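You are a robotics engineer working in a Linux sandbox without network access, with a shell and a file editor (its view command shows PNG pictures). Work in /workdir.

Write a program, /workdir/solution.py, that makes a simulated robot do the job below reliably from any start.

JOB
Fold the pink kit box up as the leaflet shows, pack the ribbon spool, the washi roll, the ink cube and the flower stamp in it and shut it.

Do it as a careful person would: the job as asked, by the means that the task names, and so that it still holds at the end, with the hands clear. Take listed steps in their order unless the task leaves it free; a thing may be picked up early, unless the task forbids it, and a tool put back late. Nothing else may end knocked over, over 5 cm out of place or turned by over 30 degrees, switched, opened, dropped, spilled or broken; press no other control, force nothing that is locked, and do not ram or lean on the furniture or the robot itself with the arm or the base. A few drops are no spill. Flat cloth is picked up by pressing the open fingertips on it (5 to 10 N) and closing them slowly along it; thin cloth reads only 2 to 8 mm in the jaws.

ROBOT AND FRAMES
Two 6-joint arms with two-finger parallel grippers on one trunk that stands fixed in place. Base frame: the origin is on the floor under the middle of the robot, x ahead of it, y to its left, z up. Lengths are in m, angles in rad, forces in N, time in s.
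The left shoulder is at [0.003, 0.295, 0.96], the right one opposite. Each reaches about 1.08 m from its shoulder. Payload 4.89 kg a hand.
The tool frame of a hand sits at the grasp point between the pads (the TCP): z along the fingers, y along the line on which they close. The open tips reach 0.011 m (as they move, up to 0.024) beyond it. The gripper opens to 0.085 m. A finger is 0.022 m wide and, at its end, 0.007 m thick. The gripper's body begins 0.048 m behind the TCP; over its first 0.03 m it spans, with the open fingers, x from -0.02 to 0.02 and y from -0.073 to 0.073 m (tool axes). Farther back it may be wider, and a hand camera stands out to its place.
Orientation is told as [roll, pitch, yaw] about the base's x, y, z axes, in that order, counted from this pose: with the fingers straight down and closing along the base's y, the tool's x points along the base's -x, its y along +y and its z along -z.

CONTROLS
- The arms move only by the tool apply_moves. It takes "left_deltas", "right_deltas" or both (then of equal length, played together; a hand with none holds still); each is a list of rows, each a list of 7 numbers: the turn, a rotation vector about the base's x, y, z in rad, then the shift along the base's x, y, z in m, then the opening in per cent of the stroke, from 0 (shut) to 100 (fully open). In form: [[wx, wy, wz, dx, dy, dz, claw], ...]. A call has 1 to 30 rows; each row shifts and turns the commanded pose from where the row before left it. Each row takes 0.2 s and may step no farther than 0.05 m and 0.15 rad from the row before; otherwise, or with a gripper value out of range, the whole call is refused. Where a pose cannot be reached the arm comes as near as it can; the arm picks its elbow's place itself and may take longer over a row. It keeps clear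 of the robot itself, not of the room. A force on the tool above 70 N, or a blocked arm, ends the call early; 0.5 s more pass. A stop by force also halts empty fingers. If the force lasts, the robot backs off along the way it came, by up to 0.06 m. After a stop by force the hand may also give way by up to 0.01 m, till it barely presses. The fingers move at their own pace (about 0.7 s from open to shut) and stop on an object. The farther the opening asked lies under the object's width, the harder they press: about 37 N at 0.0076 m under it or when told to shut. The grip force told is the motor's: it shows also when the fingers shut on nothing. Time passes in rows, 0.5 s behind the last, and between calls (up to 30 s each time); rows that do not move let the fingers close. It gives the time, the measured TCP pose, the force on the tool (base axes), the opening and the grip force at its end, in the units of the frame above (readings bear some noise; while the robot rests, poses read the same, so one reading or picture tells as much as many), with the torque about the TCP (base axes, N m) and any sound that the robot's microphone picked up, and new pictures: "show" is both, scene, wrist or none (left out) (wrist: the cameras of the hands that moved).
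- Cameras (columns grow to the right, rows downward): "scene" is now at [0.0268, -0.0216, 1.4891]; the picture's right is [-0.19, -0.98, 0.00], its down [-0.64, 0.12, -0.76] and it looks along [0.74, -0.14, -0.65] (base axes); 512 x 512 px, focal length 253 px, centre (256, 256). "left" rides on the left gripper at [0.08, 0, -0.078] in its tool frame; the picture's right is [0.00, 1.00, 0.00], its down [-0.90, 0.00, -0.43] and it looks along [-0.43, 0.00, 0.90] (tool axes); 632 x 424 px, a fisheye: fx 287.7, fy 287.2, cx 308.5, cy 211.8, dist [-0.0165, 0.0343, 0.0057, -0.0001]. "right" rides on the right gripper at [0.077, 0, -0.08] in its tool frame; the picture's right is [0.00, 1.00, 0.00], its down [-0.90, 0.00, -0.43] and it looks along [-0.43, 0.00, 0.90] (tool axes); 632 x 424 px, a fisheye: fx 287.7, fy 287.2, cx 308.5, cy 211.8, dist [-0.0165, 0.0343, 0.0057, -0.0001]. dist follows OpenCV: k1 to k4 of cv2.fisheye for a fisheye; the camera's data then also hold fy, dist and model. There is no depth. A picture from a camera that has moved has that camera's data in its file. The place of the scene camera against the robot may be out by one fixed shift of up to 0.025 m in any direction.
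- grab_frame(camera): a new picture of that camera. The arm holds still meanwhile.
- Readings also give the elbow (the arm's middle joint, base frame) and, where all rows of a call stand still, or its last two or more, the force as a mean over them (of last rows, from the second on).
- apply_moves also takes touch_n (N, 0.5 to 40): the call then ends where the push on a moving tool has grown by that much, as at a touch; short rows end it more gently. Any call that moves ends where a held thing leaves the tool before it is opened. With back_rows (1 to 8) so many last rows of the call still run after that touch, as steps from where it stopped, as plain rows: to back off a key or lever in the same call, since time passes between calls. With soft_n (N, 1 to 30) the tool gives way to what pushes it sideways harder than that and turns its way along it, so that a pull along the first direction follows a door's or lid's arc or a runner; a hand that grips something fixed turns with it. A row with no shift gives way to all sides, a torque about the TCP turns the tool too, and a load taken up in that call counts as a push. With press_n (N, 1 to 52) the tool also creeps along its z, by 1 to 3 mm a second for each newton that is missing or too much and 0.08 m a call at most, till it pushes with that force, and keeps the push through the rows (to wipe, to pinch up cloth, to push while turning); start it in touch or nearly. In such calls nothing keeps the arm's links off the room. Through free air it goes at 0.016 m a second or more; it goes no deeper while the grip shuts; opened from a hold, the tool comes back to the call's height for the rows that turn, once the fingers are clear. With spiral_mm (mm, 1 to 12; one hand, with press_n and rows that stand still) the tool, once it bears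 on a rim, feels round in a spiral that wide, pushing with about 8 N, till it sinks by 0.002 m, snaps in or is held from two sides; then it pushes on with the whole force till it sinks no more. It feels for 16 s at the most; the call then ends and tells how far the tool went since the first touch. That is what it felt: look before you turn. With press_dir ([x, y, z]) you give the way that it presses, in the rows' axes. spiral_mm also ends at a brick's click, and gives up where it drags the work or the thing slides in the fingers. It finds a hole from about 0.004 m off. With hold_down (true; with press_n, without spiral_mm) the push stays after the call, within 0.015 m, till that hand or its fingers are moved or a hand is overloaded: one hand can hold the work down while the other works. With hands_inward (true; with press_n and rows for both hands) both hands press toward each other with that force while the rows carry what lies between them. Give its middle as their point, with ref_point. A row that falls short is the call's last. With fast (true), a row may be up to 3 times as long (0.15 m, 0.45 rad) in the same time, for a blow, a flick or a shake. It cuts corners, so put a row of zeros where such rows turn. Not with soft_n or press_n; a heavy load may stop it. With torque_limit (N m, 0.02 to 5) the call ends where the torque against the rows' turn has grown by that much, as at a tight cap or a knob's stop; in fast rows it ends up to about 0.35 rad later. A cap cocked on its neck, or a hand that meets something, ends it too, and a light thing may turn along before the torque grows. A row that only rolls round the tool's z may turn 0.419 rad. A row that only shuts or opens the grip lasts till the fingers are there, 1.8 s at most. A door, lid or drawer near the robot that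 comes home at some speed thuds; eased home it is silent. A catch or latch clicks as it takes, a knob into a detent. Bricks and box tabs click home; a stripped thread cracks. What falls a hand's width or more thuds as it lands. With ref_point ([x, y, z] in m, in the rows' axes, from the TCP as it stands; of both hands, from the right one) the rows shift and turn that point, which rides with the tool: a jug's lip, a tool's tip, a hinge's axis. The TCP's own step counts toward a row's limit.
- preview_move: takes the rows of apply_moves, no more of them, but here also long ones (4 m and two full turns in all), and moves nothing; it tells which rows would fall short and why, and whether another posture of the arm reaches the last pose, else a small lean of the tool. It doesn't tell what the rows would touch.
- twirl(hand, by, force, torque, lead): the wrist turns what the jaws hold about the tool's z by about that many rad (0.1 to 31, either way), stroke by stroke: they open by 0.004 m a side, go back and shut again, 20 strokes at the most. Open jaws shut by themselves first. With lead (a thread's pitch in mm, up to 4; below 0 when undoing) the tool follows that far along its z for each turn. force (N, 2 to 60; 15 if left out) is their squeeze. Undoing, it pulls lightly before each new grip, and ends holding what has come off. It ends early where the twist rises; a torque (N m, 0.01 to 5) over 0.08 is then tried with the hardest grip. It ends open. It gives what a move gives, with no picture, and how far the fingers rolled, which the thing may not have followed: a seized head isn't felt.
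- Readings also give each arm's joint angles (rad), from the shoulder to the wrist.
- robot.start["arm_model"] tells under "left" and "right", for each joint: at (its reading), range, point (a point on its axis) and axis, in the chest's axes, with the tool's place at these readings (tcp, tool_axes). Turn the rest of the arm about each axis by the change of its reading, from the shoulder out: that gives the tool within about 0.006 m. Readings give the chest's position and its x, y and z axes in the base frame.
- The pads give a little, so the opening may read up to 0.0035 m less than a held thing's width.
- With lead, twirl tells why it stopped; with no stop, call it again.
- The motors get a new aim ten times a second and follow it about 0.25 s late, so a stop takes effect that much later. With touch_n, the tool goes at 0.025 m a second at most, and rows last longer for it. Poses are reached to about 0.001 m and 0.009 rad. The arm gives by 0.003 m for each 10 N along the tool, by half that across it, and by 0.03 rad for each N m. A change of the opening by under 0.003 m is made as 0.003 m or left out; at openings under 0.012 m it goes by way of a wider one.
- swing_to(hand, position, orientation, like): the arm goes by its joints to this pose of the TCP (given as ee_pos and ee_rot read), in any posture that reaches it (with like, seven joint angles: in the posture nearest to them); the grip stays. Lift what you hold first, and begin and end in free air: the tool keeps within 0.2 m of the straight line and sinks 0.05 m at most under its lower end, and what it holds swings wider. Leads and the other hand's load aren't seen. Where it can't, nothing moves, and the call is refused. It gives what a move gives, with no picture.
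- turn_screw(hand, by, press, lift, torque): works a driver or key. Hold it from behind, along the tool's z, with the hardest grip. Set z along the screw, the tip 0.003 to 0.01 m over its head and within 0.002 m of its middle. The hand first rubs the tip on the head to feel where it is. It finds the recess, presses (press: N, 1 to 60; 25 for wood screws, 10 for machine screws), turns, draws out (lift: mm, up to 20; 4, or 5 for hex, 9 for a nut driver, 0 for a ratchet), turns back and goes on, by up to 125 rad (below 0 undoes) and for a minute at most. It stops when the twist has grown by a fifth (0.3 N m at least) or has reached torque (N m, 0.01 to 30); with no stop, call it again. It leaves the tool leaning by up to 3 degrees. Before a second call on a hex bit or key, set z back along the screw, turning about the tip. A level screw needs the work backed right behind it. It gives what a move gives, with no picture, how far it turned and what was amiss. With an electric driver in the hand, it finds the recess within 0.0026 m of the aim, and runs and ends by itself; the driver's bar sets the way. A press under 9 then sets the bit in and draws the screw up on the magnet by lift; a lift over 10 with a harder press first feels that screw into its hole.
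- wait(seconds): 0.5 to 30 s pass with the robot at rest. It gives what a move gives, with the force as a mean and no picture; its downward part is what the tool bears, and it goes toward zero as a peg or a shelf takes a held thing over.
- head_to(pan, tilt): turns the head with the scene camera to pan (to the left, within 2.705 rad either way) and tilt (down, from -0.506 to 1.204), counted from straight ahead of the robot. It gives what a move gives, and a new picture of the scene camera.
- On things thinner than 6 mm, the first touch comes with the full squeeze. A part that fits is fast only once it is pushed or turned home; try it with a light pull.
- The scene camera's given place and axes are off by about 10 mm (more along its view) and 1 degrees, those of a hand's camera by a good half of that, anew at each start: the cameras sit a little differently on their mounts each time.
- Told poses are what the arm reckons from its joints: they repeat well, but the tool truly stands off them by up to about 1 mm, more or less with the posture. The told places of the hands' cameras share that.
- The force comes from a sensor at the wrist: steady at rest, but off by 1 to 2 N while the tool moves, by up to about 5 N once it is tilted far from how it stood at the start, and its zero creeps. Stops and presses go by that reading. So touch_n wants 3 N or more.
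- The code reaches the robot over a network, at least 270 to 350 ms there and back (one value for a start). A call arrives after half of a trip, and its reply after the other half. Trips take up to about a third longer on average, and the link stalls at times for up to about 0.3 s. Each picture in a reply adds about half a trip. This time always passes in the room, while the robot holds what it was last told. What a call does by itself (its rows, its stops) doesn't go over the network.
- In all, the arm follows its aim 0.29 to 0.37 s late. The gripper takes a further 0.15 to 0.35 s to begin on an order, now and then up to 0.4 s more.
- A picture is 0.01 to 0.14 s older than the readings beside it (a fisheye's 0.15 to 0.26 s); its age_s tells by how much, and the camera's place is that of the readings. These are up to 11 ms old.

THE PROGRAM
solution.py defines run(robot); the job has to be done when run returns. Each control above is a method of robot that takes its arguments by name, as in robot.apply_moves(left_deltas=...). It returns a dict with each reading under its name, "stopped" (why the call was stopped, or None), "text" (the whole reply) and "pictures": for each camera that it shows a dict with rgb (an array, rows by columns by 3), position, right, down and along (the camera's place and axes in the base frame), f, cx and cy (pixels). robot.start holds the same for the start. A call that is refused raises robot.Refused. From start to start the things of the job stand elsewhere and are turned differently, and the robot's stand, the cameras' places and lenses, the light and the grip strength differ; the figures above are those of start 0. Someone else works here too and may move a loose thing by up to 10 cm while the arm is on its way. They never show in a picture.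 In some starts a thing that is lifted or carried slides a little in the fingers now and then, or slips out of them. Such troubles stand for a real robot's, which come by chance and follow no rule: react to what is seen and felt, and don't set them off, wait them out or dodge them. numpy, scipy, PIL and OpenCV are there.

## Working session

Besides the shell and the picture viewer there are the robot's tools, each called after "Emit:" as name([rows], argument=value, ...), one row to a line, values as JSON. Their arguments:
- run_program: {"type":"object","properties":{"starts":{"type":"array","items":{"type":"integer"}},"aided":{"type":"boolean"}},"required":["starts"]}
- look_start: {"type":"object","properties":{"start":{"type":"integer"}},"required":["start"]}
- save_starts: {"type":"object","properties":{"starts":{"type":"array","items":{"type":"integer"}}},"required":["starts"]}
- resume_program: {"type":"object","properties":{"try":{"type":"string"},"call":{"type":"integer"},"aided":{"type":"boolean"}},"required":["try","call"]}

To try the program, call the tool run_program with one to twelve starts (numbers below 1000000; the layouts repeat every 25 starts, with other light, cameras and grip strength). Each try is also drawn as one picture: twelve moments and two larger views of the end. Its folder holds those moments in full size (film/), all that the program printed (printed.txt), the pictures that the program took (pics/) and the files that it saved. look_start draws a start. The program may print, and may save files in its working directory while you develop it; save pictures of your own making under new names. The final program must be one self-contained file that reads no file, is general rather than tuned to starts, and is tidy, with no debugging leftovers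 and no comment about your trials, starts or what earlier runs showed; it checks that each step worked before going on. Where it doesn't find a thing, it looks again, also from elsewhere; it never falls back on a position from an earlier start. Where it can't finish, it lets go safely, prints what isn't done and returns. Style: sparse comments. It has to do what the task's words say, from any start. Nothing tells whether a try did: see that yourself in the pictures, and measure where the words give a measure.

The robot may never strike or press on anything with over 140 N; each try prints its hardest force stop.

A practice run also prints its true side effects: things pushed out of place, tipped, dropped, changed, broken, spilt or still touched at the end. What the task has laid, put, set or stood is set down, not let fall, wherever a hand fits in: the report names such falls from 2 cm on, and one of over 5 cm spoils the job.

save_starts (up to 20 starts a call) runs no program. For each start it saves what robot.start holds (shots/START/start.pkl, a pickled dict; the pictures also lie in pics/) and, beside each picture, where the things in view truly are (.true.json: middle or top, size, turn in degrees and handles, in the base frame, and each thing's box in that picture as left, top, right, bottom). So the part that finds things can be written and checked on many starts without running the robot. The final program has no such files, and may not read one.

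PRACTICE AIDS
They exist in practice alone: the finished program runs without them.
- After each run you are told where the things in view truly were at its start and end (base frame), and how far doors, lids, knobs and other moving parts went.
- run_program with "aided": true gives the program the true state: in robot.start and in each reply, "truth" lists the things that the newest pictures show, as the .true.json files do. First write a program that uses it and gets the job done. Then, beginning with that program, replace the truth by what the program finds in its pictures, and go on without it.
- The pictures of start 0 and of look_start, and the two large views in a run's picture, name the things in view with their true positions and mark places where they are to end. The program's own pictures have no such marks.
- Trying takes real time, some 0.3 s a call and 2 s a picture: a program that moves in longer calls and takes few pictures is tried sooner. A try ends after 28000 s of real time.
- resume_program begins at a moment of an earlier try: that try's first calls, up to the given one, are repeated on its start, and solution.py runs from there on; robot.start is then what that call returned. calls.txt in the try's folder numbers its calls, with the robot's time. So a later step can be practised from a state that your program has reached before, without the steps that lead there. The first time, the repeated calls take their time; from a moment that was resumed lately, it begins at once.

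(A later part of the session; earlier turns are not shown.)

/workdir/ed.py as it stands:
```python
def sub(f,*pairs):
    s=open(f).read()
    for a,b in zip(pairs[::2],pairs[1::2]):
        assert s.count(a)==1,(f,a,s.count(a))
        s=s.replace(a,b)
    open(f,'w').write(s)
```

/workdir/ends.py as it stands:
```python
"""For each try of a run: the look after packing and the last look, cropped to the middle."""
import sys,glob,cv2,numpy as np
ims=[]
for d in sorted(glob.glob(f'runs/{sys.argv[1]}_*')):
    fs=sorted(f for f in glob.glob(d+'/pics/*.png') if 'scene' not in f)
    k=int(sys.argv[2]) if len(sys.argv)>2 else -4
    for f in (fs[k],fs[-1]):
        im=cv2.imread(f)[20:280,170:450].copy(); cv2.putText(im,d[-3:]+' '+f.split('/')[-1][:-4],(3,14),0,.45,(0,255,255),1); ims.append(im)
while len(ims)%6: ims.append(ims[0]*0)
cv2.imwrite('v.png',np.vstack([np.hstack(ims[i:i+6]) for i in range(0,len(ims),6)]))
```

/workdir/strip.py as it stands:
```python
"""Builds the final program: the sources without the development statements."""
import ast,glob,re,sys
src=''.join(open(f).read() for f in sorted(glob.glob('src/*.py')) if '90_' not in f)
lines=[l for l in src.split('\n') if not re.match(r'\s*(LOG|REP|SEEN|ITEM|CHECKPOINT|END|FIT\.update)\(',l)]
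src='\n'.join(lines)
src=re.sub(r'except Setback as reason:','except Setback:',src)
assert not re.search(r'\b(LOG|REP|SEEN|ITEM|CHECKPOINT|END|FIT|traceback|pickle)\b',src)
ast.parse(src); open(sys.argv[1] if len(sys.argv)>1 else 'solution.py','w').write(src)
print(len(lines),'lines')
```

```bash
cd /workdir && PYTHONPATH=. python3 -c "
from ed import sub
sub('src/35_steps.py', 'MIDDLE, 5, None', 'MIDDLE, 7, None')
" && python3 strip.py && awk 'length>120' solution.py | wc -l; diff solution.py old/solution_043.py; python3 -m pyflakes solution.py 2>&1 | head; grep -nE "LOG|REP\(|SEEN|open\(|pickle|truth|print\(" solution.py; grep -nE "#" solution.py | grep -v -- "-----" ; sed -n 1,60p solution.py
```

```text
1775 lines
0
830c830
<     focus, attempts, follows = MIDDLE, 7, None
---
>     focus, attempts, follows = MIDDLE, 5, None
1257c1257
<         [Crease("stand a side up", ("side", side), WALL, (0, -30, 30), base, 159, 84) for side in (-1, 1)],
---
>         [Crease("stand a side up", ("side", side), WALL, (0, -30, 30), base, 150, 82) for side in (-1, 1)],
python3.13: No module named pyflakes
1770:        print(f"Stopped: {reason}. Not done: " + "; ".join(step.label for stage in job.stages for step in stage) + ".")
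59:# Balls along the links: first and last share of the link, how many, radius.
155:# name: (parent, a point of its crease, the way it lies out from the crease, flat outline)
156:# Base and back wall both count from the table, on which their common crease lies.
467:CLUTTER = 0.045  # height allowed for whatever lies on the table
540:# `mark` gives the radii of the colour on top, `least` the match that counts as seen, `slot` the place in the box.
761:# `path` samples the working hand's way; `footing` has to lie on the table.
766:# Once its back crease is made, the open box rests either on its lid or on its base.
970:        # A single fingertip curls when its back is pushed, so the jaws stay shut till the panel lies level.
995:            # A fingertip that has curled on the slope straightens when it is lifted.
1000:        # The inner wall rides up on its tabs, so the jaws rise with it as they shut.
1278:LEVEL = 0.74  # first guess of the table's height
1293:    # -- getting about
1369:    # -- looking
1540:    # -- planning
1661:    # -- working
import collections
import contextlib
import functools
import itertools
import math
import re

import cv2
import numpy as np
from scipy import ndimage
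from scipy.optimize import least_squares
from scipy.spatial.distance import cdist
from scipy.spatial.transform import Rotation

X, Y, Z = np.eye(3)
MM = 0.001
HANDS = ("left", "right")
OTHER = {"left": "right", "right": "left"}
DOWN = np.diag([-1.0, 1.0, -1.0])
rad = np.radians


def unit(v):
    v = np.asarray(v, float)
    return v / np.linalg.norm(v)


def turn(axis, angle):
    return cv2.Rodrigues(np.asarray(axis, float) * angle)[0]


def wrap(angle):
    return (angle + np.pi) % (2 * np.pi) - np.pi


def heading(angle):
    return np.array([math.cos(angle), math.sin(angle), 0.0])


def attitude(yaw, lean=(0.0, 0.0)):
    """Tool axes: fingers down, turned by yaw, then the wrist leant along the vector `lean` (rad)."""
    return turn([-lean[1], lean[0], 0.0], 1.0) @ turn(Z, yaw) @ DOWN


def yaw_and_lean(axes):
    up = -axes[:, 2]
    size = np.hypot(up[0], up[1])
    lean = up[:2] / max(size, 1e-9) * np.arctan2(size, up[2])
    level = turn([lean[1], -lean[0], 0.0], 1.0) @ axes
    return np.arctan2(-level[0, 1], level[1, 1]), lean


# ---------------------------------------------------------------- arm and hand model

JOINT_LOW = rad([-170, -95, 2, -66, 10, -175])
JOINT_HIGH = rad([170, 112, 164, 273, 170, 175])
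SHOULDER = np.array([0.06, 0.42, 0.96])
UPPER_ARM, FOREARM, SIDE_STEP, WRIST_STEP, HAND_LENGTH = 0.425, 0.392, 0.134, 0.1, 0.242
# Balls along the links: first and last share of the link, how many, radius.
LINKS = [(0, 1.15, 4, 0.065), (0, 1, 9, 0.05), (-0.2, 1, 5, 0.045), (-0.25, 1, 5, 0.045)]
```

Emit:
run_program(starts=[800,801,802,803,804,806,807,808,809,810,811,812])

```text
start 800: the program ran to its end; ended at 919 s after 310 calls; force stops 0; side effects: none; picture: runs/052_start800/film.png
truly, at the start (base frame, m): pink kit box middle [0.78, -0.091, 0.741], turned -40.0 degrees; ribbon spool middle [0.92, -0.47, 0.754], turned -133.0 degrees; pink kit box inside top [0.781, -0.09, 0.743], turned -40.0 degrees; washi roll middle [0.866, -0.523, 0.752], turned -133.0 degrees; ink cube middle [0.86, -0.409, 0.754], turned -138.0 degrees; flower stamp middle [0.807, -0.46, 0.754], turned -138.0 degrees; pink kit box left front ear middle [0.64, -0.095, 0.741], turned to -0.0 degrees (shut 90.0, open 0.0); pink kit box left side middle [0.698, -0.024, 0.741], turned to -0.0 degrees (shut 90.0, open 0.0); pink kit box wall top middle [0.705, -0.182, 0.741], turned to -0.0 degrees (shut 90.0, open 0.0); pink kit box front wall middle [0.722, -0.161, 0.741], turned to -0.0 degrees (shut 90.0, open 0.0); pink kit box inner wall middle [0.687, -0.203, 0.741], turned to 0.0 degrees (shut 90.0, open 0.0); pink kit box left back ear middle [0.756, 0.045, 0.741], turned to 0.0 degrees (shut 90.0, open 0.0); pink kit box back wall middle [0.838, -0.021, 0.741], turned to -0.0 degrees (shut 90.0, open 0.0); pink kit box left lid wing middle [0.821, 0.107, 0.741], turned to 0.0 degrees (shut 90.0, open 0.0); pink kit box right front ear middle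 [0.802, -0.23, 0.741], turned to -0.0 degrees (shut 90.0, open 0.0); pink kit box right side middle [0.861, -0.159, 0.741], turned to -0.0 degrees (shut 90.0, open 0.0)
truly, at the end (base frame, m): pink kit box inside top [0.74, -0.004, 0.743], turned -11.0 degrees; pink kit box wall top middle [0.728, -0.068, 0.79], turned to 89.7 degrees (shut 90.0, open 0.0); pink kit box left lid wing middle [0.665, 0.013, 0.772], turned to 91.1 degrees (shut 90.0, open 0.0); pink kit box front wall middle [0.727, -0.071, 0.766], turned to 89.4 degrees (shut 90.0, open 0.0); pink kit box left side middle [0.659, 0.01, 0.766], turned to 89.9 degrees (shut 90.0, open 0.0); pink kit box inner wall middle [0.728, -0.064, 0.766], turned to 89.5 degrees (shut 90.0, open 0.0); pink kit box lid flap middle [0.729, -0.06, 0.77], turned to 87.0 degrees (shut 90.0, open 0.0); pink kit box back wall middle [0.752, 0.061, 0.766], turned to 87.3 degrees (shut 90.0, open 0.0); pink kit box lid middle [0.741, 0.002, 0.79], turned to 92.5 degrees (shut 90.0, open 0.0)
truly, parts that move: pink kit box left front ear turns from 90 (shut) to 0 (open) degrees: -0 at the start, -13.2 to 149.3 on the way, 89.6 at the end; pink kit box left side turns from 90 (shut) to 0 (open) degrees: -0 at the start, -0 to 140.9 on the way, 89.9 at the end; pink kit box wall top turns from 90 (shut) to 0 (open) degrees: -0 at the start, -0.6 to 98.8 on the way, 89.7 at the end; pink kit box front wall turns from 90 (shut) to 0 (open) degrees: -0 at the start, -6.4 to 91.4 on the way, 89.4 at the end; pink kit box inner wall turns from 90 (shut) to 0 (open) degrees: 0 at the start, 0 to 109.7 on the way, 89.5 at the end; pink kit box left back ear turns from 90 (shut) to 0 (open) degrees: 0 at the start, -13.2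 to 147.1 on the way, 89.4 at the end; pink kit box back wall turns from 90 (shut) to 0 (open) degrees: -0 at the start, -0.6 to 90.5 on the way, 87.3 at the end; pink kit box left lid wing turns from 90 (shut) to 0 (open) degrees: 0 at the start, 0 to 154.2 on the way, 91.1 at the end

start 801: the program ran to its end; ended at 929 s after 315 calls; force stops 0; side effects: none; picture: runs/052_start801/film.png
truly, at the start (base frame, m): pink kit box middle [0.742, -0.148, 0.742], turned -82.0 degrees; ribbon spool middle [0.8, -0.561, 0.754], turned -162.0 degrees; pink kit box inside top [0.744, -0.148, 0.743], turned -82.0 degrees; washi roll middle [0.726, -0.581, 0.752], turned -162.0 degrees; ink cube middle [0.777, -0.478, 0.754], turned -167.0 degrees; flower stamp middle [0.706, -0.498, 0.754], turned -167.0 degrees; pink kit box inner wall middle [0.598, -0.168, 0.742], turned to 0.0 degrees (shut 90.0, open 0.0); pink kit box left front ear middle [0.636, -0.056, 0.742], turned to -0.0 degrees (shut 90.0, open 0.0); pink kit box wall top middle [0.625, -0.164, 0.742], turned to 0.0 degrees (shut 90.0, open 0.0); pink kit box front wall middle [0.652, -0.16, 0.742], turned to -0.0 degrees (shut 90.0, open 0.0); pink kit box left side middle [0.728, -0.043, 0.742], turned to 0.0 degrees (shut 90.0, open 0.0); door middle [0.0, -0.722, 0.999], turned to 0.0 degrees (shut 0.0, open 100.0); pink kit box right front ear middle [0.665, -0.265, 0.742], turned to -0.0 degrees (shut 90.0, open 0.0)
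truly, at the end (base frame, m): pink kit box middle [0.694, 0.009, 0.741], turned -169.0 degrees; pink kit box wall top middle [0.681, 0.072, 0.789], turned to 90.8 degrees (shut 90.0, open 0.0); pink kit box right back ear middle [0.652, -0.064, 0.766], turned to 89.4 degrees (shut 90.0, open 0.0); pink kit box front wall middle [0.681, 0.075, 0.766], turned to 89.4 degrees (shut 90.0, open 0.0); pink kit box inner wall middle [0.682, 0.068, 0.766], turned to 88.3 degrees (shut 90.0, open 0.0); pink kit box lid flap middle [0.683, 0.063, 0.771], turned to 87.2 degrees (shut 90.0, open 0.0); pink kit box right lid wing middle [0.619, -0.01, 0.772], turned to 89.5 degrees (shut 90.0, open 0.0); pink kit box right side middle [0.614, -0.007, 0.766], turned to 89.5 degrees (shut 90.0, open 0.0); pink kit box back wall middle [0.707, -0.057, 0.766], turned to 87.3 degrees (shut 90.0, open 0.0); pink kit box lid middle [0.695, 0.002, 0.79], turned to 92.3 degrees (shut 90.0, open 0.0); pink kit box left back ear middle [0.76, -0.042, 0.765], turned to 89.4 degrees (shut 90.0, open 0.0); pink kit box left lid wing middle [0.77, 0.02, 0.772], turned to 92.1 degrees (shut 90.0, open 0.0); pink kit box left side middle [0.774, 0.025, 0.766], turned to 89.9 degrees (shut 90.0, open 0.0); goods tray middle [0.751, -0.529, 0.746], turned -165.0 degrees
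truly, parts that move: pink kit box inner wall turns from 90 (shut) to 0 (open) degrees: 0 at the start, 0 to 101.2 on the way, 88.3 at the end; pink kit box left front ear turns from 90 (shut) to 0 (open) degrees: -0 at the start, -18.6 to 150.5 on the way, 89.6 at the end; pink kit box wall top turns from 90 (shut) to 0 (open) degrees: 0 at the start, -0.6 to 98.8 on the way, 90.8 at the end; pink kit box front wall turns from 90 (shut) to 0 (open) degrees: -0 at the start, -5 to 91.5 on the way, 89.4 at the end; pink kit box left side turns from 90 (shut) to 0 (open) degrees: 0 at the start, 0 to 142.8 on the way, 89.9 at the end; door turns from 0 (shut) to 100 (open) degrees: 0 at the start, 0 to 0 on the way, 0 at the end; pink kit box right front ear turns from 90 (shut) to 0 (open) degrees: -0 at the start, -10.1 to 148 on the way, 89.6 at the end; pink kit box right side turns from 90 (shut) to 0 (open) degrees: -0 at the start, -0 to 139.4 on the way, 89.5 at the end

start 802: the program ran to its end; ended at 893 s after 313 calls; force stops 0; side effects: none; picture: runs/052_start802/film.png
truly, at the start (base frame, m): pink kit box middle [0.82, -0.044, 0.741], turned 25.0 degrees; ribbon spool middle [0.836, -0.37, 0.754], turned -23.0 degrees; pink kit box inside top [0.819, -0.042, 0.743], turned 25.0 degrees; washi roll middle [0.905, -0.402, 0.752], turned -23.0 degrees; ink cube middle [0.799, -0.447, 0.754], turned -28.0 degrees; flower stamp middle [0.866, -0.479, 0.754], turned -28.0 degrees; pink kit box left lid wing middle [0.658, 0.078, 0.741], turned to 0.0 degrees (shut 90.0, open 0.0); pink kit box left back ear middle [0.686, -0.007, 0.741], turned to 0.0 degrees (shut 90.0, open 0.0); pink kit box lid flap middle [0.71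, 0.189, 0.741], turned to 0.0 degrees (shut 90.0, open 0.0); pink kit box lid middle [0.745, 0.116, 0.741], turned to -0.0 degrees (shut 90.0, open 0.0); pink kit box back wall middle [0.781, 0.039, 0.741], turned to -0.0 degrees (shut 90.0, open 0.0); pink kit box left side middle [0.724, -0.089, 0.741], turned to -0.0 degrees (shut 90.0, open 0.0); pink kit box right lid wing middle [0.829, 0.159, 0.741], turned to 0.0 degrees (shut 90.0, open 0.0); pink kit box right back ear middle [0.877, 0.083, 0.741], turned to 0.0 degrees (shut 90.0, open 0.0); pink kit box left front ear middle [0.764, -0.172, 0.741], turned to -0.0 degrees (shut 90.0, open 0.0); goods tray middle [0.852, -0.425, 0.746], turned -25.0 degrees
truly, at the end (base frame, m): pink kit box inside top [0.743, -0.011, 0.743], turned -12.0 degrees; pink kit box wall top middle [0.73, -0.075, 0.79], turned to 89.6 degrees (shut 90.0, open 0.0); pink kit box front wall middle [0.729, -0.078, 0.766], turned to 89.4 degrees (shut 90.0, open 0.0); pink kit box inner wall middle [0.731, -0.071, 0.766], turned to 89.5 degrees (shut 90.0, open 0.0); pink kit box left lid wing middle [0.668, 0.007, 0.772], turned to 90.3 degrees (shut 90.0, open 0.0); pink kit box lid flap middle [0.732, -0.067, 0.771], turned to 87.3 degrees (shut 90.0, open 0.0); pink kit box left side middle [0.663, 0.004, 0.766], turned to 89.7 degrees (shut 90.0, open 0.0); pink kit box back wall middle [0.757, 0.053, 0.766], turned to 87.3 degrees (shut 90.0, open 0.0); pink kit box lid middle [0.744, -0.006, 0.79], turned to 92.2 degrees (shut 90.0, open 0.0); goods tray middle [0.852, -0.425, 0.746], turned -25.0 degrees
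truly, parts that move: pink kit box left lid wing turns from 90 (shut) to 0 (open) degrees: 0 at the start, 0 to 153 on the way, 90.3 at the end; pink kit box left back ear turns from 90 (shut) to 0 (open) degrees: 0 at the start, -16.4 to 147.8 on the way, 89.4 at the end; pink kit box lid flap turns from 90 (shut) to 0 (open) degrees: 0 at the start, 0 to 125.9 on the way, 87.3 at the end; pink kit box lid turns from 90 (shut) to 0 (open) degrees: -0 at the start, -0.4 to 92.3 on the way, 92.2 at the end; pink kit box back wall turns from 90 (shut) to 0 (open) degrees: -0 at the start, -5.7 to 90.5 on the way, 87.3 at the end; pink kit box left side turns from 90 (shut) to 0 (open) degrees: -0 at the start, -0 to 142 on the way, 89.7 at the end; pink kit box right lid wing turns from 90 (shut) to 0 (open) degrees: 0 at the start, 0 to 149.9 on the way, 88.3 at the end; pink kit box right back ear turns from 90 (shut) to 0 (open) degrees: 0 at the start, -11.1 to 151.3 on the way, 89.4 at the end

start 803: the program ran to its end; ended at 945 s after 315 calls; force stops 0; side effects: none; picture: runs/052_start803/film.png
truly, at the start (base frame, m): pink kit box middle [0.798, -0.074, 0.741], turned 26.0 degrees; ribbon spool middle [0.883, -0.41, 0.754], turned -138.0 degrees; pink kit box inside top [0.797, -0.072, 0.743], turned 26.0 degrees; washi roll middle [0.824, -0.458, 0.752], turned -138.0 degrees; ink cube middle [0.828, -0.343, 0.754], turned -143.0 degrees; flower stamp middle [0.771, -0.39, 0.754], turned -143.0 degrees; pink kit box left lid wing middle [0.633, 0.044, 0.741], turned to 0.0 degrees (shut 90.0, open 0.0); pink kit box left back ear middle [0.664, -0.04, 0.741], turned to 0.0 degrees (shut 90.0, open 0.0); pink kit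 box lid middle [0.72, 0.084, 0.741], turned to -0.0 degrees (shut 90.0, open 0.0); pink kit box lid flap middle [0.683, 0.157, 0.741], turned to -0.0 degrees (shut 90.0, open 0.0); pink kit box back wall middle [0.758, 0.008, 0.741], turned to -0.0 degrees (shut 90.0, open 0.0); pink kit box left side middle [0.704, -0.121, 0.741], turned to -0.0 degrees (shut 90.0, open 0.0); pink kit box right lid wing middle [0.803, 0.129, 0.741], turned to 0.0 degrees (shut 90.0, open 0.0)
truly, at the end (base frame, m): pink kit box inside top [0.741, -0.014, 0.743], turned -12.0 degrees; pink kit box wall top middle [0.727, -0.078, 0.79], turned to 90.1 degrees (shut 90.0, open 0.0); pink kit box front wall middle [0.726, -0.081, 0.766], turned to 89.4 degrees (shut 90.0, open 0.0); pink kit box inner wall middle [0.728, -0.074, 0.766], turned to 89.0 degrees (shut 90.0, open 0.0); pink kit box lid flap middle [0.729, -0.07, 0.77], turned to 86.9 degrees (shut 90.0, open 0.0); pink kit box left lid wing middle [0.666, 0.005, 0.771], turned to 90.8 degrees (shut 90.0, open 0.0); pink kit box left side middle [0.661, 0.002, 0.766], turned to 89.6 degrees (shut 90.0, open 0.0); pink kit box back wall middle [0.755, 0.05, 0.766], turned to 87.4 degrees (shut 90.0, open 0.0); goods tray middle [0.822, -0.401, 0.746], turned -139.0 degrees; pink kit box lid middle [0.742, -0.009, 0.789], turned to 92.7 degrees (shut 90.0, open 0.0)
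truly, parts that move: pink kit box left lid wing turns from 90 (shut) to 0 (open) degrees: 0 at the start, 0 to 153.3 on the way, 90.8 at the end; pink kit box left back ear turns from 90 (shut) to 0 (open) degrees: 0 at the start, -16.7 to 146.5 on the way, 89.4 at the end; pink kit box lid turns from 90 (shut) to 0 (open) degrees: -0 at the start, -0.2 to 92.7 on the way, 92.7 at the end; pink kit box lid flap turns from 90 (shut) to 0 (open) degrees: -0 at the start, -0 to 130.7 on the way, 86.9 at the end; pink kit box back wall turns from 90 (shut) to 0 (open) degrees: -0 at the start, -0.4 to 90.5 on the way, 87.4 at the end; pink kit box left side turns from 90 (shut) to 0 (open) degrees: -0 at the start, -0 to 142.1 on the way, 89.6 at the end; pink kit box right lid wing turns from 90 (shut) to 0 (open) degrees: 0 at the start, 0 to 150 on the way, 88.7 at the end; pink kit box left front ear turns from 90 (shut) to 0 (open) degrees: -0 at the start, -16.8 to 149.4 on the way, 89.6 at the end

start 804: the program ran to its end; ended at 865 s after 301 calls; force stops 0; side effects: none; picture: runs/052_start804/film.png
truly, at the start (base frame, m): pink kit box middle [0.754, 0.279, 0.742], turned -53.0 degrees; ribbon spool middle [0.984, 0.021, 0.754], turned -150.0 degrees; pink kit box inside top [0.756, 0.28, 0.743], turned -53.0 degrees; washi roll middle [0.916, -0.013, 0.752], turned -150.0 degrees; ink cube middle [0.945, 0.098, 0.754], turned -156.0 degrees; flower stamp middle [0.879, 0.064, 0.754], turned -156.0 degrees; pink kit box left front ear middle [0.617, 0.307, 0.742], turned to -0.0 degrees (shut 90.0, open 0.0); pink kit box left side middle [0.69, 0.363, 0.742], turned to -0.0 degrees (shut 90.0, open 0.0); pink kit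 box front wall middle [0.682, 0.224, 0.742], turned to -0.0 degrees (shut 90.0, open 0.0); pink kit box wall top middle [0.66, 0.207, 0.742], turned to -0.0 degrees (shut 90.0, open 0.0); pink kit box inner wall middle [0.639, 0.191, 0.742], turned to 0.0 degrees (shut 90.0, open 0.0); pink kit box left back ear middle [0.762, 0.417, 0.742], turned to 0.0 degrees (shut 90.0, open 0.0); pink kit box back wall middle [0.826, 0.334, 0.742], turned to 0.1 degrees (shut 90.0, open 0.0); pink kit box right front ear middle [0.745, 0.139, 0.742], turned to -0.0 degrees (shut 90.0, open 0.0); door middle [0.616, -0.617, 0.999], turned to 0.0 degrees (shut 0.0, open 100.0); pink kit box right side middle [0.818, 0.195, 0.742], turned to 0.0 degrees (shut 90.0, open 0.0)
truly, at the end (base frame, m): pink kit box inside top [0.684, 0.252, 0.743], turned 20.0 degrees; pink kit box back wall middle [0.662, 0.314, 0.766], turned to 87.3 degrees (shut 90.0, open 0.0); muslin middle [0.529, 0.743, 0.76], its own corners [[0.459, 0.688, 0.746], [0.498, 0.685, 0.741], [0.627, 0.756, 0.742], [0.483, 0.805, 0.741]], 25% lying open; pink kit box lid middle [0.682, 0.257, 0.79], turned to 92.5 degrees (shut 90.0, open 0.0); pink kit box left lid wing middle [0.611, 0.229, 0.772], turned to 90.7 degrees (shut 90.0, open 0.0); pink kit box left side middle [0.608, 0.223, 0.766], turned to 89.9 degrees (shut 90.0, open 0.0); pink kit box right lid wing middle [0.756, 0.281, 0.772], turned to 89.9 degrees (shut 90.0, open 0.0); pink kit box right side middle [0.762, 0.279, 0.766], turned to 89.5 degrees (shut 90.0, open 0.0); pink kit box wall top middle [0.707, 0.191, 0.79], turned to 88.5 degrees (shut 90.0, open 0.0); leaflet middle [0.683, 0.849, 0.873], turned -45.0 degrees; pink kit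 box lid flap middle [0.704, 0.199, 0.77], turned to 87.0 degrees (shut 90.0, open 0.0); pink kit box inner wall middle [0.705, 0.195, 0.766], turned to 90.6 degrees (shut 90.0, open 0.0); pink kit box front wall middle [0.708, 0.188, 0.766], turned to 89.4 degrees (shut 90.0, open 0.0)
truly, parts that move: pink kit box left front ear turns from 90 (shut) to 0 (open) degrees: -0 at the start, -16.2 to 150 on the way, 89.6 at the end; pink kit box left side turns from 90 (shut) to 0 (open) degrees: -0 at the start, -0 to 141.9 on the way, 89.9 at the end; pink kit box front wall turns from 90 (shut) to 0 (open) degrees: -0 at the start, -0.2 to 91.4 on the way, 89.4 at the end; pink kit box wall top turns from 90 (shut) to 0 (open) degrees: -0 at the start, -0 to 98.5 on the way, 88.5 at the end; pink kit box inner wall turns from 90 (shut) to 0 (open) degrees: 0 at the start, 0 to 109.4 on the way, 90.6 at the end; pink kit box left back ear turns from 90 (shut) to 0 (open) degrees: 0 at the start, -16.2 to 147.8 on the way, 89.4 at the end; pink kit box back wall turns from 90 (shut) to 0 (open) degrees: 0.1 at the start, -1 to 90.5 on the way, 87.3 at the end; pink kit box right front ear turns from 90 (shut) to 0 (open) degrees: -0 at the start, -18.4 to 147.2 on the way, 89.6 at the end

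start 806: the program ran to its end; ended at 929 s after 324 calls; force stops 0; side effects: none; picture: runs/052_start806/film.png
truly, at the start (base frame, m): pink kit box middle [0.765, -0.106, 0.741], turned -47.0 degrees; ribbon spool middle [0.739, -0.364, 0.754], turned -72.0 degrees; pink kit box inside top [0.766, -0.105, 0.743], turned -47.0 degrees; washi roll middle [0.759, -0.437, 0.752], turned -72.0 degrees; ink cube middle [0.656, -0.387, 0.754], turned -77.0 degrees; flower stamp middle [0.676, -0.458, 0.754], turned -77.0 degrees; pink kit box left side middle [0.693, -0.029, 0.741], turned to -0.0 degrees (shut 90.0, open 0.0); pink kit box left front ear middle [0.626, -0.092, 0.741], turned to -0.0 degrees (shut 90.0, open 0.0); pink kit box left back ear middle [0.759, 0.033, 0.741], turned to 0.0 degrees (shut 90.0, open 0.0); pink kit box front wall middle [0.699, -0.168, 0.741], turned to -0.0 degrees (shut 90.0, open 0.0); pink kit box back wall middle [0.831, -0.044, 0.741], turned to -0.0 degrees (shut 90.0, open 0.0); pink kit box left lid wing middle [0.831, 0.086, 0.741], turned to 0.0 degrees (shut 90.0, open 0.0); pink kit box wall top middle [0.679, -0.186, 0.741], turned to -0.0 degrees (shut 90.0, open 0.0); pink kit box inner wall middle [0.659, -0.205, 0.741], turned to 0.0 degrees (shut 90.0, open 0.0); pink kit box lid middle [0.894, 0.014, 0.741], turned to -0.0 degrees (shut 90.0, open 0.0); pink kit box right side middle [0.837, -0.183, 0.741], turned to -0.0 degrees (shut 90.0, open 0.0)
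truly, at the end (base frame, m): pink kit box inside top [0.671, -0.022, 0.743], turned 1.0 degrees; pink kit box wall top middle [0.672, -0.087, 0.79], turned to 90.4 degrees (shut 90.0, open 0.0); pink kit box front wall middle [0.672, -0.091, 0.766], turned to 89.4 degrees (shut 90.0, open 0.0); pink kit box inner wall middle [0.672, -0.084, 0.766], turned to 88.8 degrees (shut 90.0, open 0.0); pink kit box lid flap middle [0.672, -0.079, 0.77], turned to 87.0 degrees (shut 90.0, open 0.0); goods tray middle [0.707, -0.412, 0.746], turned -74.0 degrees; pink kit box left side middle [0.59, -0.025, 0.766], turned to 89.6 degrees (shut 90.0, open 0.0); pink kit box left lid wing middle [0.595, -0.021, 0.772], turned to 92.5 degrees (shut 90.0, open 0.0); pink kit box back wall middle [0.67, 0.044, 0.766], turned to 87.4 degrees (shut 90.0, open 0.0); pink kit box lid middle [0.671, -0.017, 0.79], turned to 92.6 degrees (shut 90.0, open 0.0); pink kit box right lid wing middle [0.748, -0.019, 0.772], turned to 91.2 degrees (shut 90.0, open 0.0); pink kit box right side middle [0.753, -0.023, 0.766], turned to 89.5 degrees (shut 90.0, open 0.0)
truly, parts that move: pink kit box left side turns from 90 (shut) to 0 (open) degrees: -0 at the start, -0 to 142.1 on the way, 89.6 at the end; pink kit box left front ear turns from 90 (shut) to 0 (open) degrees: -0 at the start, -16.5 to 149.5 on the way, 89.6 at the end; pink kit box left back ear turns from 90 (shut) to 0 (open) degrees: 0 at the start, -16.5 to 148.5 on the way, 89.4 at the end; pink kit box front wall turns from 90 (shut) to 0 (open) degrees: -0 at the start, -0.4 to 93.2 on the way, 89.4 at the end; pink kit box back wall turns from 90 (shut) to 0 (open) degrees: -0 at the start, -7.6 to 90.5 on the way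, 87.4 at the end; pink kit box left lid wing turns from 90 (shut) to 0 (open) degrees: 0 at the start, 0 to 156.6 on the way, 92.5 at the end; pink kit box wall top turns from 90 (shut) to 0 (open) degrees: -0 at the start, -0.7 to 98.2 on the way, 90.4 at the end; pink kit box inner wall turns from 90 (shut) to 0 (open) degrees: 0 at the start, -1.6 to 100.8 on the way, 88.8 at the end

start 807: the program ran to its end; ended at 930 s after 314 calls; force stops 0; side effects: none; picture: runs/052_start807/film.png
truly, at the start (base frame, m): pink kit box middle [0.639, 0.4, 0.741], turned 23.0 degrees; ribbon spool middle [0.925, 0.182, 0.754], turned -136.0 degrees; pink kit box inside top [0.638, 0.402, 0.743], turned 23.0 degrees; washi roll middle [0.868, 0.131, 0.752], turned -136.0 degrees; ink cube middle [0.867, 0.246, 0.754], turned -141.0 degrees; flower stamp middle [0.812, 0.197, 0.754], turned -141.0 degrees; pink kit box back wall middle [0.604, 0.484, 0.741], turned to -0.0 degrees (shut 90.0, open 0.0); pink kit box left back ear middle [0.507, 0.443, 0.741], turned to 0.0 degrees (shut 90.0, open 0.0); pink kit box lid middle [0.571, 0.563, 0.741], turned to -0.0 degrees (shut 90.0, open 0.0); pink kit box left side middle [0.541, 0.36, 0.741], turned to -0.0 degrees (shut 90.0, open 0.0); pink kit box left lid wing middle [0.483, 0.53, 0.741], turned to 0.0 degrees (shut 90.0, open 0.0); pink kit box right back ear middle [0.702, 0.524, 0.741], turned to 0.0 degrees (shut 90.0, open 0.0); pink kit box right side middle [0.736, 0.441, 0.741], turned to -0.0 degrees (shut 90.0, open 0.0); pink kit box right lid wing middle [0.658, 0.602, 0.741], turned to 0.0 degrees (shut 90.0, open 0.0); pink kit box front wall middle [0.674, 0.316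, 0.741], turned to -0.0 degrees (shut 90.0, open 0.0); pink kit box lid flap middle [0.54, 0.638, 0.741], turned to 0.0 degrees (shut 90.0, open 0.0)
truly, at the end (base frame, m): pink kit box middle [0.64, 0.305, 0.741], turned 33.0 degrees; pink kit box inside top [0.639, 0.307, 0.743], turned 33.0 degrees; pink kit box back wall middle [0.603, 0.362, 0.766], turned to 87.4 degrees (shut 90.0, open 0.0); muslin middle [0.458, 0.813, 0.76], its own corners [[0.389, 0.758, 0.746], [0.427, 0.756, 0.741], [0.556, 0.827, 0.742], [0.412, 0.876, 0.741]], 25% lying open; pink kit box lid middle [0.636, 0.311, 0.789], turned to 92.8 degrees (shut 90.0, open 0.0); pink kit box right side middle [0.708, 0.35, 0.766], turned to 89.5 degrees (shut 90.0, open 0.0); pink kit box left lid wing middle [0.574, 0.267, 0.771], turned to 92.4 degrees (shut 90.0, open 0.0); pink kit box left side middle [0.572, 0.26, 0.766], turned to 89.5 degrees (shut 90.0, open 0.0); leaflet middle [0.622, 0.932, 0.873], turned -45.0 degrees; pink kit box wall top middle [0.675, 0.252, 0.789], turned to 92.3 degrees (shut 90.0, open 0.0); pink kit box lid flap middle [0.67, 0.259, 0.77], turned to 86.8 degrees (shut 90.0, open 0.0); pink kit box inner wall middle [0.673, 0.256, 0.766], turned to 86.8 degrees (shut 90.0, open 0.0); door middle [0.546, -0.546, 0.999], turned to 0.0 degrees (shut 0.0, open 100.0); pink kit box front wall middle [0.677, 0.25, 0.766], turned to 89.4 degrees (shut 90.0, open 0.0); pink kit box left front ear middle [0.631, 0.224, 0.766], turned to 89.6 degrees (shut 90.0, open 0.0); pink baby t-shirt middle [0.887, 0.657, 0.77], its own corners (two of the hem, then the upper outer ends) [[0.869, 0.589, 0.742], [0.883, 0.633, 0.741], [0.975, 0.676, 0.744], [0.792, 0.691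, 0.741]], the middle of its top edge [0.908, 0.741, 0.749], 24% lying open
truly, parts that move: pink kit box back wall turns from 90 (shut) to 0 (open) degrees: -0 at the start, -0.4 to 90.5 on the way, 87.4 at the end; pink kit box left back ear turns from 90 (shut) to 0 (open) degrees: 0 at the start, -23.8 to 147.5 on the way, 89.4 at the end; pink kit box lid turns from 90 (shut) to 0 (open) degrees: -0 at the start, -0.1 to 92.8 on the way, 92.8 at the end; pink kit box left side turns from 90 (shut) to 0 (open) degrees: -0 at the start, -0 to 144.7 on the way, 89.5 at the end; pink kit box left lid wing turns from 90 (shut) to 0 (open) degrees: 0 at the start, 0 to 156.4 on the way, 92.4 at the end; pink kit box right back ear turns from 90 (shut) to 0 (open) degrees: 0 at the start, -10 to 147.3 on the way, 89.4 at the end; pink kit box right side turns from 90 (shut) to 0 (open) degrees: -0 at the start, -0 to 139.3 on the way, 89.5 at the end; pink kit box right lid wing turns from 90 (shut) to 0 (open) degrees: 0 at the start, 0 to 153.4 on the way, 90.6 at the end

start 808: the program ran to its end; ended at 893 s after 309 calls; force stops 0; side effects: none; picture: runs/052_start808/film.png
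truly, at the start (base frame, m): pink kit box middle [0.832, -0.053, 0.741], turned -168.0 degrees; ribbon spool middle [0.89, -0.495, 0.754], turned 177.0 degrees; pink kit box inside top [0.832, -0.055, 0.743], turned -168.0 degrees; washi roll middle [0.814, -0.487, 0.752], turned 177.0 degrees; ink cube middle [0.899, -0.409, 0.754], turned 171.0 degrees; flower stamp middle [0.826, -0.402, 0.754], turned 171.0 degrees; pink kit box right front ear middle [0.709, 0.015, 0.741], turned to -0.0 degrees (shut 90.0, open 0.0); pink kit box right side middle [0.728, -0.075, 0.741], turned to -0.0 degrees (shut 90.0, open 0.0); pink kit box inner wall middle [0.801, 0.089, 0.741], turned to 0.0 degrees (shut 90.0, open 0.0); pink kit box wall top middle [0.807, 0.062, 0.741], turned to -0.0 degrees (shut 90.0, open 0.0); pink kit box front wall middle [0.813, 0.036, 0.741], turned to -0.0 degrees (shut 90.0, open 0.0); pink kit box right back ear middle [0.748, -0.163, 0.741], turned to 0.0 degrees (shut 90.0, open 0.0); pink kit box back wall middle [0.851, -0.142, 0.741], turned to -0.0 degrees (shut 90.0, open 0.0); pink kit box left front ear middle [0.915, 0.059, 0.741], turned to -0.0 degrees (shut 90.0, open 0.0); pink kit box left side middle [0.935, -0.031, 0.741], turned to -0.0 degrees (shut 90.0, open 0.0); pink kit box right lid wing middle [0.777, -0.248, 0.741], turned to 0.0 degrees (shut 90.0, open 0.0)
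truly, at the end (base frame, m): pink kit box wall top middle [0.648, 0.065, 0.79], turned to 90.0 degrees (shut 90.0, open 0.0); pink kit box right back ear middle [0.654, -0.073, 0.766], turned to 89.4 degrees (shut 90.0, open 0.0); pink kit box front wall middle [0.647, 0.068, 0.766], turned to 89.4 degrees (shut 90.0, open 0.0); pink kit box right lid wing middle [0.608, -0.029, 0.772], turned to 90.1 degrees (shut 90.0, open 0.0); pink kit box right side middle [0.602, -0.028, 0.766], turned to 89.5 degrees (shut 90.0, open 0.0); pink kit box inner wall middle [0.65, 0.062, 0.766], turned to 89.2 degrees (shut 90.0, open 0.0); pink kit box lid flap middle [0.652, 0.057, 0.771], turned to 87.5 degrees (shut 90.0, open 0.0); pink kit box back wall middle [0.705, -0.053, 0.766], turned to 87.3 degrees (shut 90.0, open 0.0); pink kit box lid middle [0.679, 0.001, 0.79], turned to 92.0 degrees (shut 90.0, open 0.0); pink kit box left lid wing middle [0.747, 0.037, 0.772], turned to 90.6 degrees (shut 90.0, open 0.0); pink kit box left side middle [0.749, 0.043, 0.766], turned to 89.8 degrees (shut 90.0, open 0.0); pink kit box left back ear middle [0.752, -0.026, 0.766], turned to 89.4 degrees (shut 90.0, open 0.0)
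truly, parts that move: pink kit box right front ear turns from 90 (shut) to 0 (open) degrees: -0 at the start, -12.1 to 147.2 on the way, 89.6 at the end; pink kit box right side turns from 90 (shut) to 0 (open) degrees: -0 at the start, -0 to 140.3 on the way, 89.5 at the end; pink kit box inner wall turns from 90 (shut) to 0 (open) degrees: 0 at the start, -1.6 to 109.3 on the way, 89.2 at the end; pink kit box wall top turns from 90 (shut) to 0 (open) degrees: -0 at the start, -0 to 99.2 on the way, 90 at the end; pink kit box front wall turns from 90 (shut) to 0 (open) degrees: -0 at the start, -0 to 92.8 on the way, 89.4 at the end; pink kit box right back ear turns from 90 (shut) to 0 (open) degrees: 0 at the start, -12.1 to 147.5 on the way, 89.4 at the end; pink kit box back wall turns from 90 (shut) to 0 (open) degrees: -0 at the start, -0.3 to 90.5 on the way, 87.3 at the end; pink kit box left front ear turns from 90 (shut) to 0 (open) degrees: -0 at the start, -7 to 149.1 on the way, 89.6 at the end

start 809: the program ran to its end; ended at 881 s after 298 calls; force stops 0; side effects: none; picture: runs/052_start809/film.png
truly, at the start (base frame, m): pink kit box middle [0.721, -0.096, 0.741], turned -16.0 degrees; ribbon spool middle [0.916, -0.493, 0.754], turned 177.0 degrees; pink kit box inside top [0.721, -0.095, 0.743], turned -16.0 degrees; washi roll middle [0.841, -0.486, 0.752], turned 177.0 degrees; ink cube middle [0.925, -0.407, 0.754], turned 172.0 degrees; flower stamp middle [0.851, -0.4, 0.754], turned 172.0 degrees; pink kit box left back ear middle [0.643, 0.019, 0.741], turned to 0.0 degrees (shut 90.0, open 0.0); pink kit box left side middle [0.619, -0.068, 0.741], turned to -0.0 degrees (shut 90.0, open 0.0);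 pink kit box left lid wing middle [0.677, 0.102, 0.741], turned to 0.0 degrees (shut 90.0, open 0.0); pink kit box left front ear middle [0.594, -0.157, 0.741], turned to -0.0 degrees (shut 90.0, open 0.0); pink kit box back wall middle [0.745, -0.009, 0.741], turned to -0.0 degrees (shut 90.0, open 0.0); pink kit box lid middle [0.768, 0.074, 0.741], turned to -0.0 degrees (shut 90.0, open 0.0); pink kit box front wall middle [0.697, -0.184, 0.741], turned to -0.0 degrees (shut 90.0, open 0.0); pink kit box wall top middle [0.689, -0.21, 0.741], turned to -0.0 degrees (shut 90.0, open 0.0); pink kit box lid flap middle [0.79, 0.152, 0.741], turned to 0.0 degrees (shut 90.0, open 0.0); pink kit box inner wall middle [0.682, -0.236, 0.741], turned to 0.0 degrees (shut 90.0, open 0.0)
truly, at the end (base frame, m): pink kit box inside top [0.721, -0.097, 0.743], turned -17.0 degrees; pink kit box wall top middle [0.701, -0.159, 0.79], turned to 90.2 degrees (shut 90.0, open 0.0); pink kit box front wall middle [0.7, -0.163, 0.766], turned to 89.4 degrees (shut 90.0, open 0.0); pink kit box inner wall middle [0.703, -0.156, 0.766], turned to 89.0 degrees (shut 90.0, open 0.0); pink kit box lid flap middle [0.704, -0.151, 0.77], turned to 87.2 degrees (shut 90.0, open 0.0); pink kit box left side middle [0.642, -0.075, 0.766], turned to 90.0 degrees (shut 90.0, open 0.0); pink kit box left lid wing middle [0.648, -0.072, 0.772], turned to 90.5 degrees (shut 90.0, open 0.0); pink kit box lid middle [0.722, -0.092, 0.79], turned to 92.4 degrees (shut 90.0, open 0.0); pink kit box right side middle [0.798, -0.123, 0.766], turned to 89.5 degrees (shut 90.0, open 0.0); pink kit box back wall middle [0.74, -0.034, 0.766], turned to 87.3 degrees (shut 90.0, open 0.0); goods tray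 middle [0.883, -0.447, 0.746], turned 174.0 degrees
truly, parts that move: pink kit box left back ear turns from 90 (shut) to 0 (open) degrees: 0 at the start, -17.5 to 152 on the way, 89.4 at the end; pink kit box left side turns from 90 (shut) to 0 (open) degrees: -0 at the start, -0 to 142.4 on the way, 90 at the end; pink kit box left lid wing turns from 90 (shut) to 0 (open) degrees: 0 at the start, 0 to 153.2 on the way, 90.5 at the end; pink kit box left front ear turns from 90 (shut) to 0 (open) degrees: -0 at the start, -17.5 to 151.1 on the way, 89.6 at the end; pink kit box back wall turns from 90 (shut) to 0 (open) degrees: -0 at the start, -0.9 to 90.5 on the way, 87.3 at the end; pink kit box lid turns from 90 (shut) to 0 (open) degrees: -0 at the start, -0.1 to 92.6 on the way, 92.4 at the end; pink kit box front wall turns from 90 (shut) to 0 (open) degrees: -0 at the start, -8.6 to 91.1 on the way, 89.4 at the end; pink kit box wall top turns from 90 (shut) to 0 (open) degrees: -0 at the start, -0.3 to 98.4 on the way, 90.2 at the end

start 810: the program ran to its end; ended at 977 s after 329 calls; force stops 0; side effects: none; picture: runs/052_start810/film.png
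truly, at the start (base frame, m): pink kit box middle [0.774, -0.039, 0.741], turned 6.0 degrees; ribbon spool middle [0.708, -0.409, 0.754], turned 121.0 degrees; pink kit box inside top [0.774, -0.038, 0.743], turned 6.0 degrees; washi roll middle [0.672, -0.342, 0.752], turned 121.0 degrees; ink cube middle [0.784, -0.368, 0.754], turned 116.0 degrees; flower stamp middle [0.749, -0.303, 0.754], turned 116.0 degrees; pink kit box left back ear middle [0.66, 0.04, 0.741], turned to 0.0 degrees (shut 90.0, open 0.0); pink kit box left lid wing middle [0.662, 0.129, 0.741], turned to 0.0 degrees (shut 90.0, open 0.0); pink kit box left side middle [0.669, -0.05, 0.741], turned to -0.0 degrees (shut 90.0, open 0.0); pink kit box back wall middle [0.765, 0.051, 0.741], turned to -0.0 degrees (shut 90.0, open 0.0); pink kit box lid middle [0.757, 0.136, 0.741], turned to -0.0 degrees (shut 90.0, open 0.0); pink kit box left front ear middle [0.678, -0.142, 0.741], turned to -0.0 degrees (shut 90.0, open 0.0); pink kit box lid flap middle [0.749, 0.216, 0.741], turned to 0.0 degrees (shut 90.0, open 0.0); pink kit box front wall middle [0.783, -0.13, 0.741], turned to -0.0 degrees (shut 90.0, open 0.0); pink kit box right back ear middle [0.87, 0.061, 0.741], turned to 0.0 degrees (shut 90.0, open 0.0); pink kit box right lid wing middle [0.851, 0.148, 0.741], turned to 0.0 degrees (shut 90.0, open 0.0)
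truly, at the end (base frame, m): pink kit box inside top [0.688, -0.01, 0.743], turned -15.0 degrees; pink kit box wall top middle [0.672, -0.073, 0.79], turned to 90.4 degrees (shut 90.0, open 0.0); pink kit box front wall middle [0.671, -0.076, 0.766], turned to 89.4 degrees (shut 90.0, open 0.0); goods tray middle [0.733, -0.355, 0.746], turned 118.0 degrees; pink kit box lid flap middle [0.674, -0.065, 0.772], turned to 87.7 degrees (shut 90.0, open 0.0); pink kit box inner wall middle [0.673, -0.069, 0.766], turned to 88.8 degrees (shut 90.0, open 0.0); pink kit box left lid wing middle [0.614, 0.012, 0.773], turned to 89.5 degrees (shut 90.0, open 0.0); pink kit box left side middle [0.609, 0.009, 0.766], turned to 89.6 degrees (shut 90.0, open 0.0); pink kit box back wall middle [0.705, 0.054, 0.766], turned to 87.3 degrees (shut 90.0, open 0.0); pink kit box lid middle [0.69, -0.004, 0.791], turned to 91.7 degrees (shut 90.0, open 0.0); pink kit box right side middle [0.767, -0.032, 0.766], turned to 89.4 degrees (shut 90.0, open 0.0)
truly, parts that move: pink kit box left back ear turns from 90 (shut) to 0 (open) degrees: 0 at the start, -20.3 to 145.1 on the way, 89.4 at the end; pink kit box left lid wing turns from 90 (shut) to 0 (open) degrees: 0 at the start, 0 to 151.5 on the way, 89.5 at the end; pink kit box left side turns from 90 (shut) to 0 (open) degrees: -0 at the start, -0 to 143.5 on the way, 89.6 at the end; pink kit box back wall turns from 90 (shut) to 0 (open) degrees: -0 at the start, -1 to 90.5 on the way, 87.3 at the end; pink kit box lid turns from 90 (shut) to 0 (open) degrees: -0 at the start, -0.2 to 92 on the way, 91.7 at the end; pink kit box left front ear turns from 90 (shut) to 0 (open) degrees: -0 at the start, -20.4 to 149 on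 the way, 89.6 at the end; pink kit box lid flap turns from 90 (shut) to 0 (open) degrees: 0 at the start, 0 to 133.2 on the way, 87.7 at the end; pink kit box front wall turns from 90 (shut) to 0 (open) degrees: -0 at the start, -1.4 to 91.5 on the way, 89.4 at the end

start 811: the program ran to its end; ended at 870 s after 297 calls; force stops 0; side effects: none; picture: runs/052_start811/film.png
truly, at the start (base frame, m): pink kit box middle [0.816, -0.057, 0.741], turned 9.0 degrees; ribbon spool middle [0.731, -0.533, 0.754], turned 139.0 degrees; pink kit box inside top [0.815, -0.055, 0.743], turned 9.0 degrees; washi roll middle [0.676, -0.481, 0.752], turned 139.0 degrees; ink cube middle [0.79, -0.471, 0.754], turned 134.0 degrees; flower stamp middle [0.737, -0.42, 0.754], turned 134.0 degrees; pink kit box left lid wing middle [0.694, 0.105, 0.741], turned to 0.0 degrees (shut 90.0, open 0.0); pink kit box left back ear middle [0.697, 0.016, 0.741], turned to 0.0 degrees (shut 90.0, open 0.0); pink kit box left side middle [0.711, -0.073, 0.741], turned to -0.0 degrees (shut 90.0, open 0.0); pink kit box lid middle [0.788, 0.117, 0.741], turned to -0.0 degrees (shut 90.0, open 0.0); goods tray middle [0.733, -0.476, 0.746], turned 136.0 degrees; pink kit box back wall middle [0.801, 0.033, 0.741], turned to -0.0 degrees (shut 90.0, open 0.0); pink kit box lid flap middle [0.775, 0.197, 0.741], turned to 0.0 degrees (shut 90.0, open 0.0); pink kit box left front ear middle [0.726, -0.165, 0.741], turned to -0.0 degrees (shut 90.0, open 0.0); pink kit box right lid wing middle [0.881, 0.135, 0.741], turned to 0.0 degrees (shut 90.0, open 0.0); pink kit box front wall middle [0.83, -0.146, 0.741], turned to -0.0 degrees (shut 90.0, open 0.0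)
truly, at the end (base frame, m): pink kit box inside top [0.729, 0.002, 0.743], turned -1.0 degrees; pink kit box wall top middle [0.728, -0.063, 0.79], turned to 89.6 degrees (shut 90.0, open 0.0); pink kit box left lid wing middle [0.653, 0.006, 0.772], turned to 91.6 degrees (shut 90.0, open 0.0); pink kit box back wall middle [0.73, 0.068, 0.766], turned to 87.3 degrees (shut 90.0, open 0.0); pink kit box front wall middle [0.728, -0.067, 0.766], turned to 89.4 degrees (shut 90.0, open 0.0); goods tray middle [0.735, -0.476, 0.746], turned 138.0 degrees; pink kit box left side middle [0.647, 0.002, 0.766], turned to 89.7 degrees (shut 90.0, open 0.0); pink kit box inner wall middle [0.728, -0.059, 0.766], turned to 89.5 degrees (shut 90.0, open 0.0); pink kit box lid flap middle [0.728, -0.055, 0.77], turned to 87.1 degrees (shut 90.0, open 0.0); pink kit box lid middle [0.729, 0.007, 0.79], turned to 92.5 degrees (shut 90.0, open 0.0)
truly, parts that move: pink kit box left lid wing turns from 90 (shut) to 0 (open) degrees: 0 at the start, 0 to 155.1 on the way, 91.6 at the end; pink kit box left back ear turns from 90 (shut) to 0 (open) degrees: 0 at the start, -19.8 to 147 on the way, 89.4 at the end; pink kit box left side turns from 90 (shut) to 0 (open) degrees: -0 at the start, -0 to 143.3 on the way, 89.7 at the end; pink kit box lid turns from 90 (shut) to 0 (open) degrees: -0 at the start, -0.1 to 92.6 on the way, 92.5 at the end; pink kit box back wall turns from 90 (shut) to 0 (open) degrees: -0 at the start, -0.4 to 90.5 on the way, 87.3 at the end; pink kit box lid flap turns from 90 (shut) to 0 (open) degrees: 0 at the start, 0 to 130.5 on the way, 87.1 at the end; pink kit box left front ear turns from 90 (shut) to 0 (open) degrees: -0 at the start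, -19.8 to 149.4 on the way, 89.6 at the end; pink kit box right lid wing turns from 90 (shut) to 0 (open) degrees: 0 at the start, 0 to 153.8 on the way, 90.7 at the end

start 812: the program ran to its end; ended at 842 s after 292 calls; force stops 0; side effects: none; picture: runs/052_start812/film.png
truly, at the start (base frame, m): pink kit box middle [0.76, -0.028, 0.741], turned -8.0 degrees; ribbon spool middle [0.84, -0.351, 0.754], turned -171.0 degrees; pink kit box inside top [0.76, -0.027, 0.743], turned -8.0 degrees; washi roll middle [0.764, -0.359, 0.752], turned -171.0 degrees; ink cube middle [0.83, -0.266, 0.754], turned -176.0 degrees; flower stamp middle [0.757, -0.274, 0.754], turned -176.0 degrees; pink kit box left back ear middle [0.668, 0.075, 0.741], turned to 0.0 degrees (shut 90.0, open 0.0); pink kit box left lid wing middle [0.69, 0.162, 0.741], turned to 0.0 degrees (shut 90.0, open 0.0); pink kit box left side middle [0.655, -0.014, 0.741], turned to -0.0 degrees (shut 90.0, open 0.0); pink kit box back wall middle [0.772, 0.062, 0.741], turned to -0.0 degrees (shut 90.0, open 0.0); pink kit box lid middle [0.784, 0.146, 0.741], turned to -0.0 degrees (shut 90.0, open 0.0); pink kit box left front ear middle [0.643, -0.106, 0.741], turned to -0.0 degrees (shut 90.0, open 0.0); pink kit box lid flap middle [0.795, 0.226, 0.741], turned to 0.0 degrees (shut 90.0, open 0.0); pink kit box front wall middle [0.748, -0.118, 0.741], turned to -0.0 degrees (shut 90.0, open 0.0); pink kit box inner wall middle [0.74, -0.172, 0.741], turned to 0.0 degrees (shut 90.0, open 0.0); pink kit box wall top middle [0.744, -0.146, 0.741], turned to -0.0 degrees (shut 90.0, open 0.0)
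truly, at the end (base frame, m): pink kit box middle [0.732, 0.0, 0.741], turned 0.0 degrees; pink kit box inside top [0.732, 0.002, 0.743], turned 0.0 degrees; pink kit box wall top middle [0.732, -0.064, 0.79], turned to 90.5 degrees (shut 90.0, open 0.0); goods tray middle [0.797, -0.312, 0.746], turned -174.0 degrees; pink kit box left lid wing middle [0.655, 0.004, 0.772], turned to 90.3 degrees (shut 90.0, open 0.0); pink kit box back wall middle [0.732, 0.068, 0.766], turned to 87.3 degrees (shut 90.0, open 0.0); pink kit box front wall middle [0.732, -0.067, 0.766], turned to 89.4 degrees (shut 90.0, open 0.0); pink kit box left side middle [0.651, 0.0, 0.766], turned to 89.9 degrees (shut 90.0, open 0.0); pink kit box lid flap middle [0.732, -0.055, 0.771], turned to 87.3 degrees (shut 90.0, open 0.0); pink kit box inner wall middle [0.732, -0.06, 0.766], turned to 88.6 degrees (shut 90.0, open 0.0); pink kit box lid middle [0.732, 0.007, 0.79], turned to 92.2 degrees (shut 90.0, open 0.0)
truly, parts that move: pink kit box left back ear turns from 90 (shut) to 0 (open) degrees: 0 at the start, -23.1 to 146.2 on the way, 89.4 at the end; pink kit box left lid wing turns from 90 (shut) to 0 (open) degrees: 0 at the start, 0 to 152.8 on the way, 90.3 at the end; pink kit box left side turns from 90 (shut) to 0 (open) degrees: -0 at the start, -0 to 144.5 on the way, 89.9 at the end; pink kit box back wall turns from 90 (shut) to 0 (open) degrees: -0 at the start, -0.4 to 90.5 on the way, 87.3 at the end; pink kit box lid turns from 90 (shut) to 0 (open) degrees: -0 at the start, -0.2 to 92.4 on the way, 92.2 at the end; pink kit box left front ear turns from 90 (shut) to 0 (open) degrees: -0 at the start, -23.1 to 148.3 on the way, 89.6 at the end; pink kit box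 lid flap turns from 90 (shut) to 0 (open) degrees: 0 at the start, 0 to 129.1 on the way, 87.3 at the end; pink kit box front wall turns from 90 (shut) to 0 (open) degrees: -0 at the start, -6.4 to 91.4 on the way, 89.4 at the end
```

```bash
cd /workdir; cp solution.py old/solution_052.py; mkdir -p old/src_052; cp src/* old/src_052/; for f in runs/052_*/printed.txt; do echo "$f: $(cat $f)"; done; python3 ends.py 052
```

```text
runs/052_start800/printed.txt: 
runs/052_start801/printed.txt: 
runs/052_start802/printed.txt: 
runs/052_start803/printed.txt: 
runs/052_start804/printed.txt: 
runs/052_start806/printed.txt: 
runs/052_start807/printed.txt: 
runs/052_start808/printed.txt: 
runs/052_start809/printed.txt: 
runs/052_start810/printed.txt: 
runs/052_start811/printed.txt: 
runs/052_start812/printed.txt: 
```

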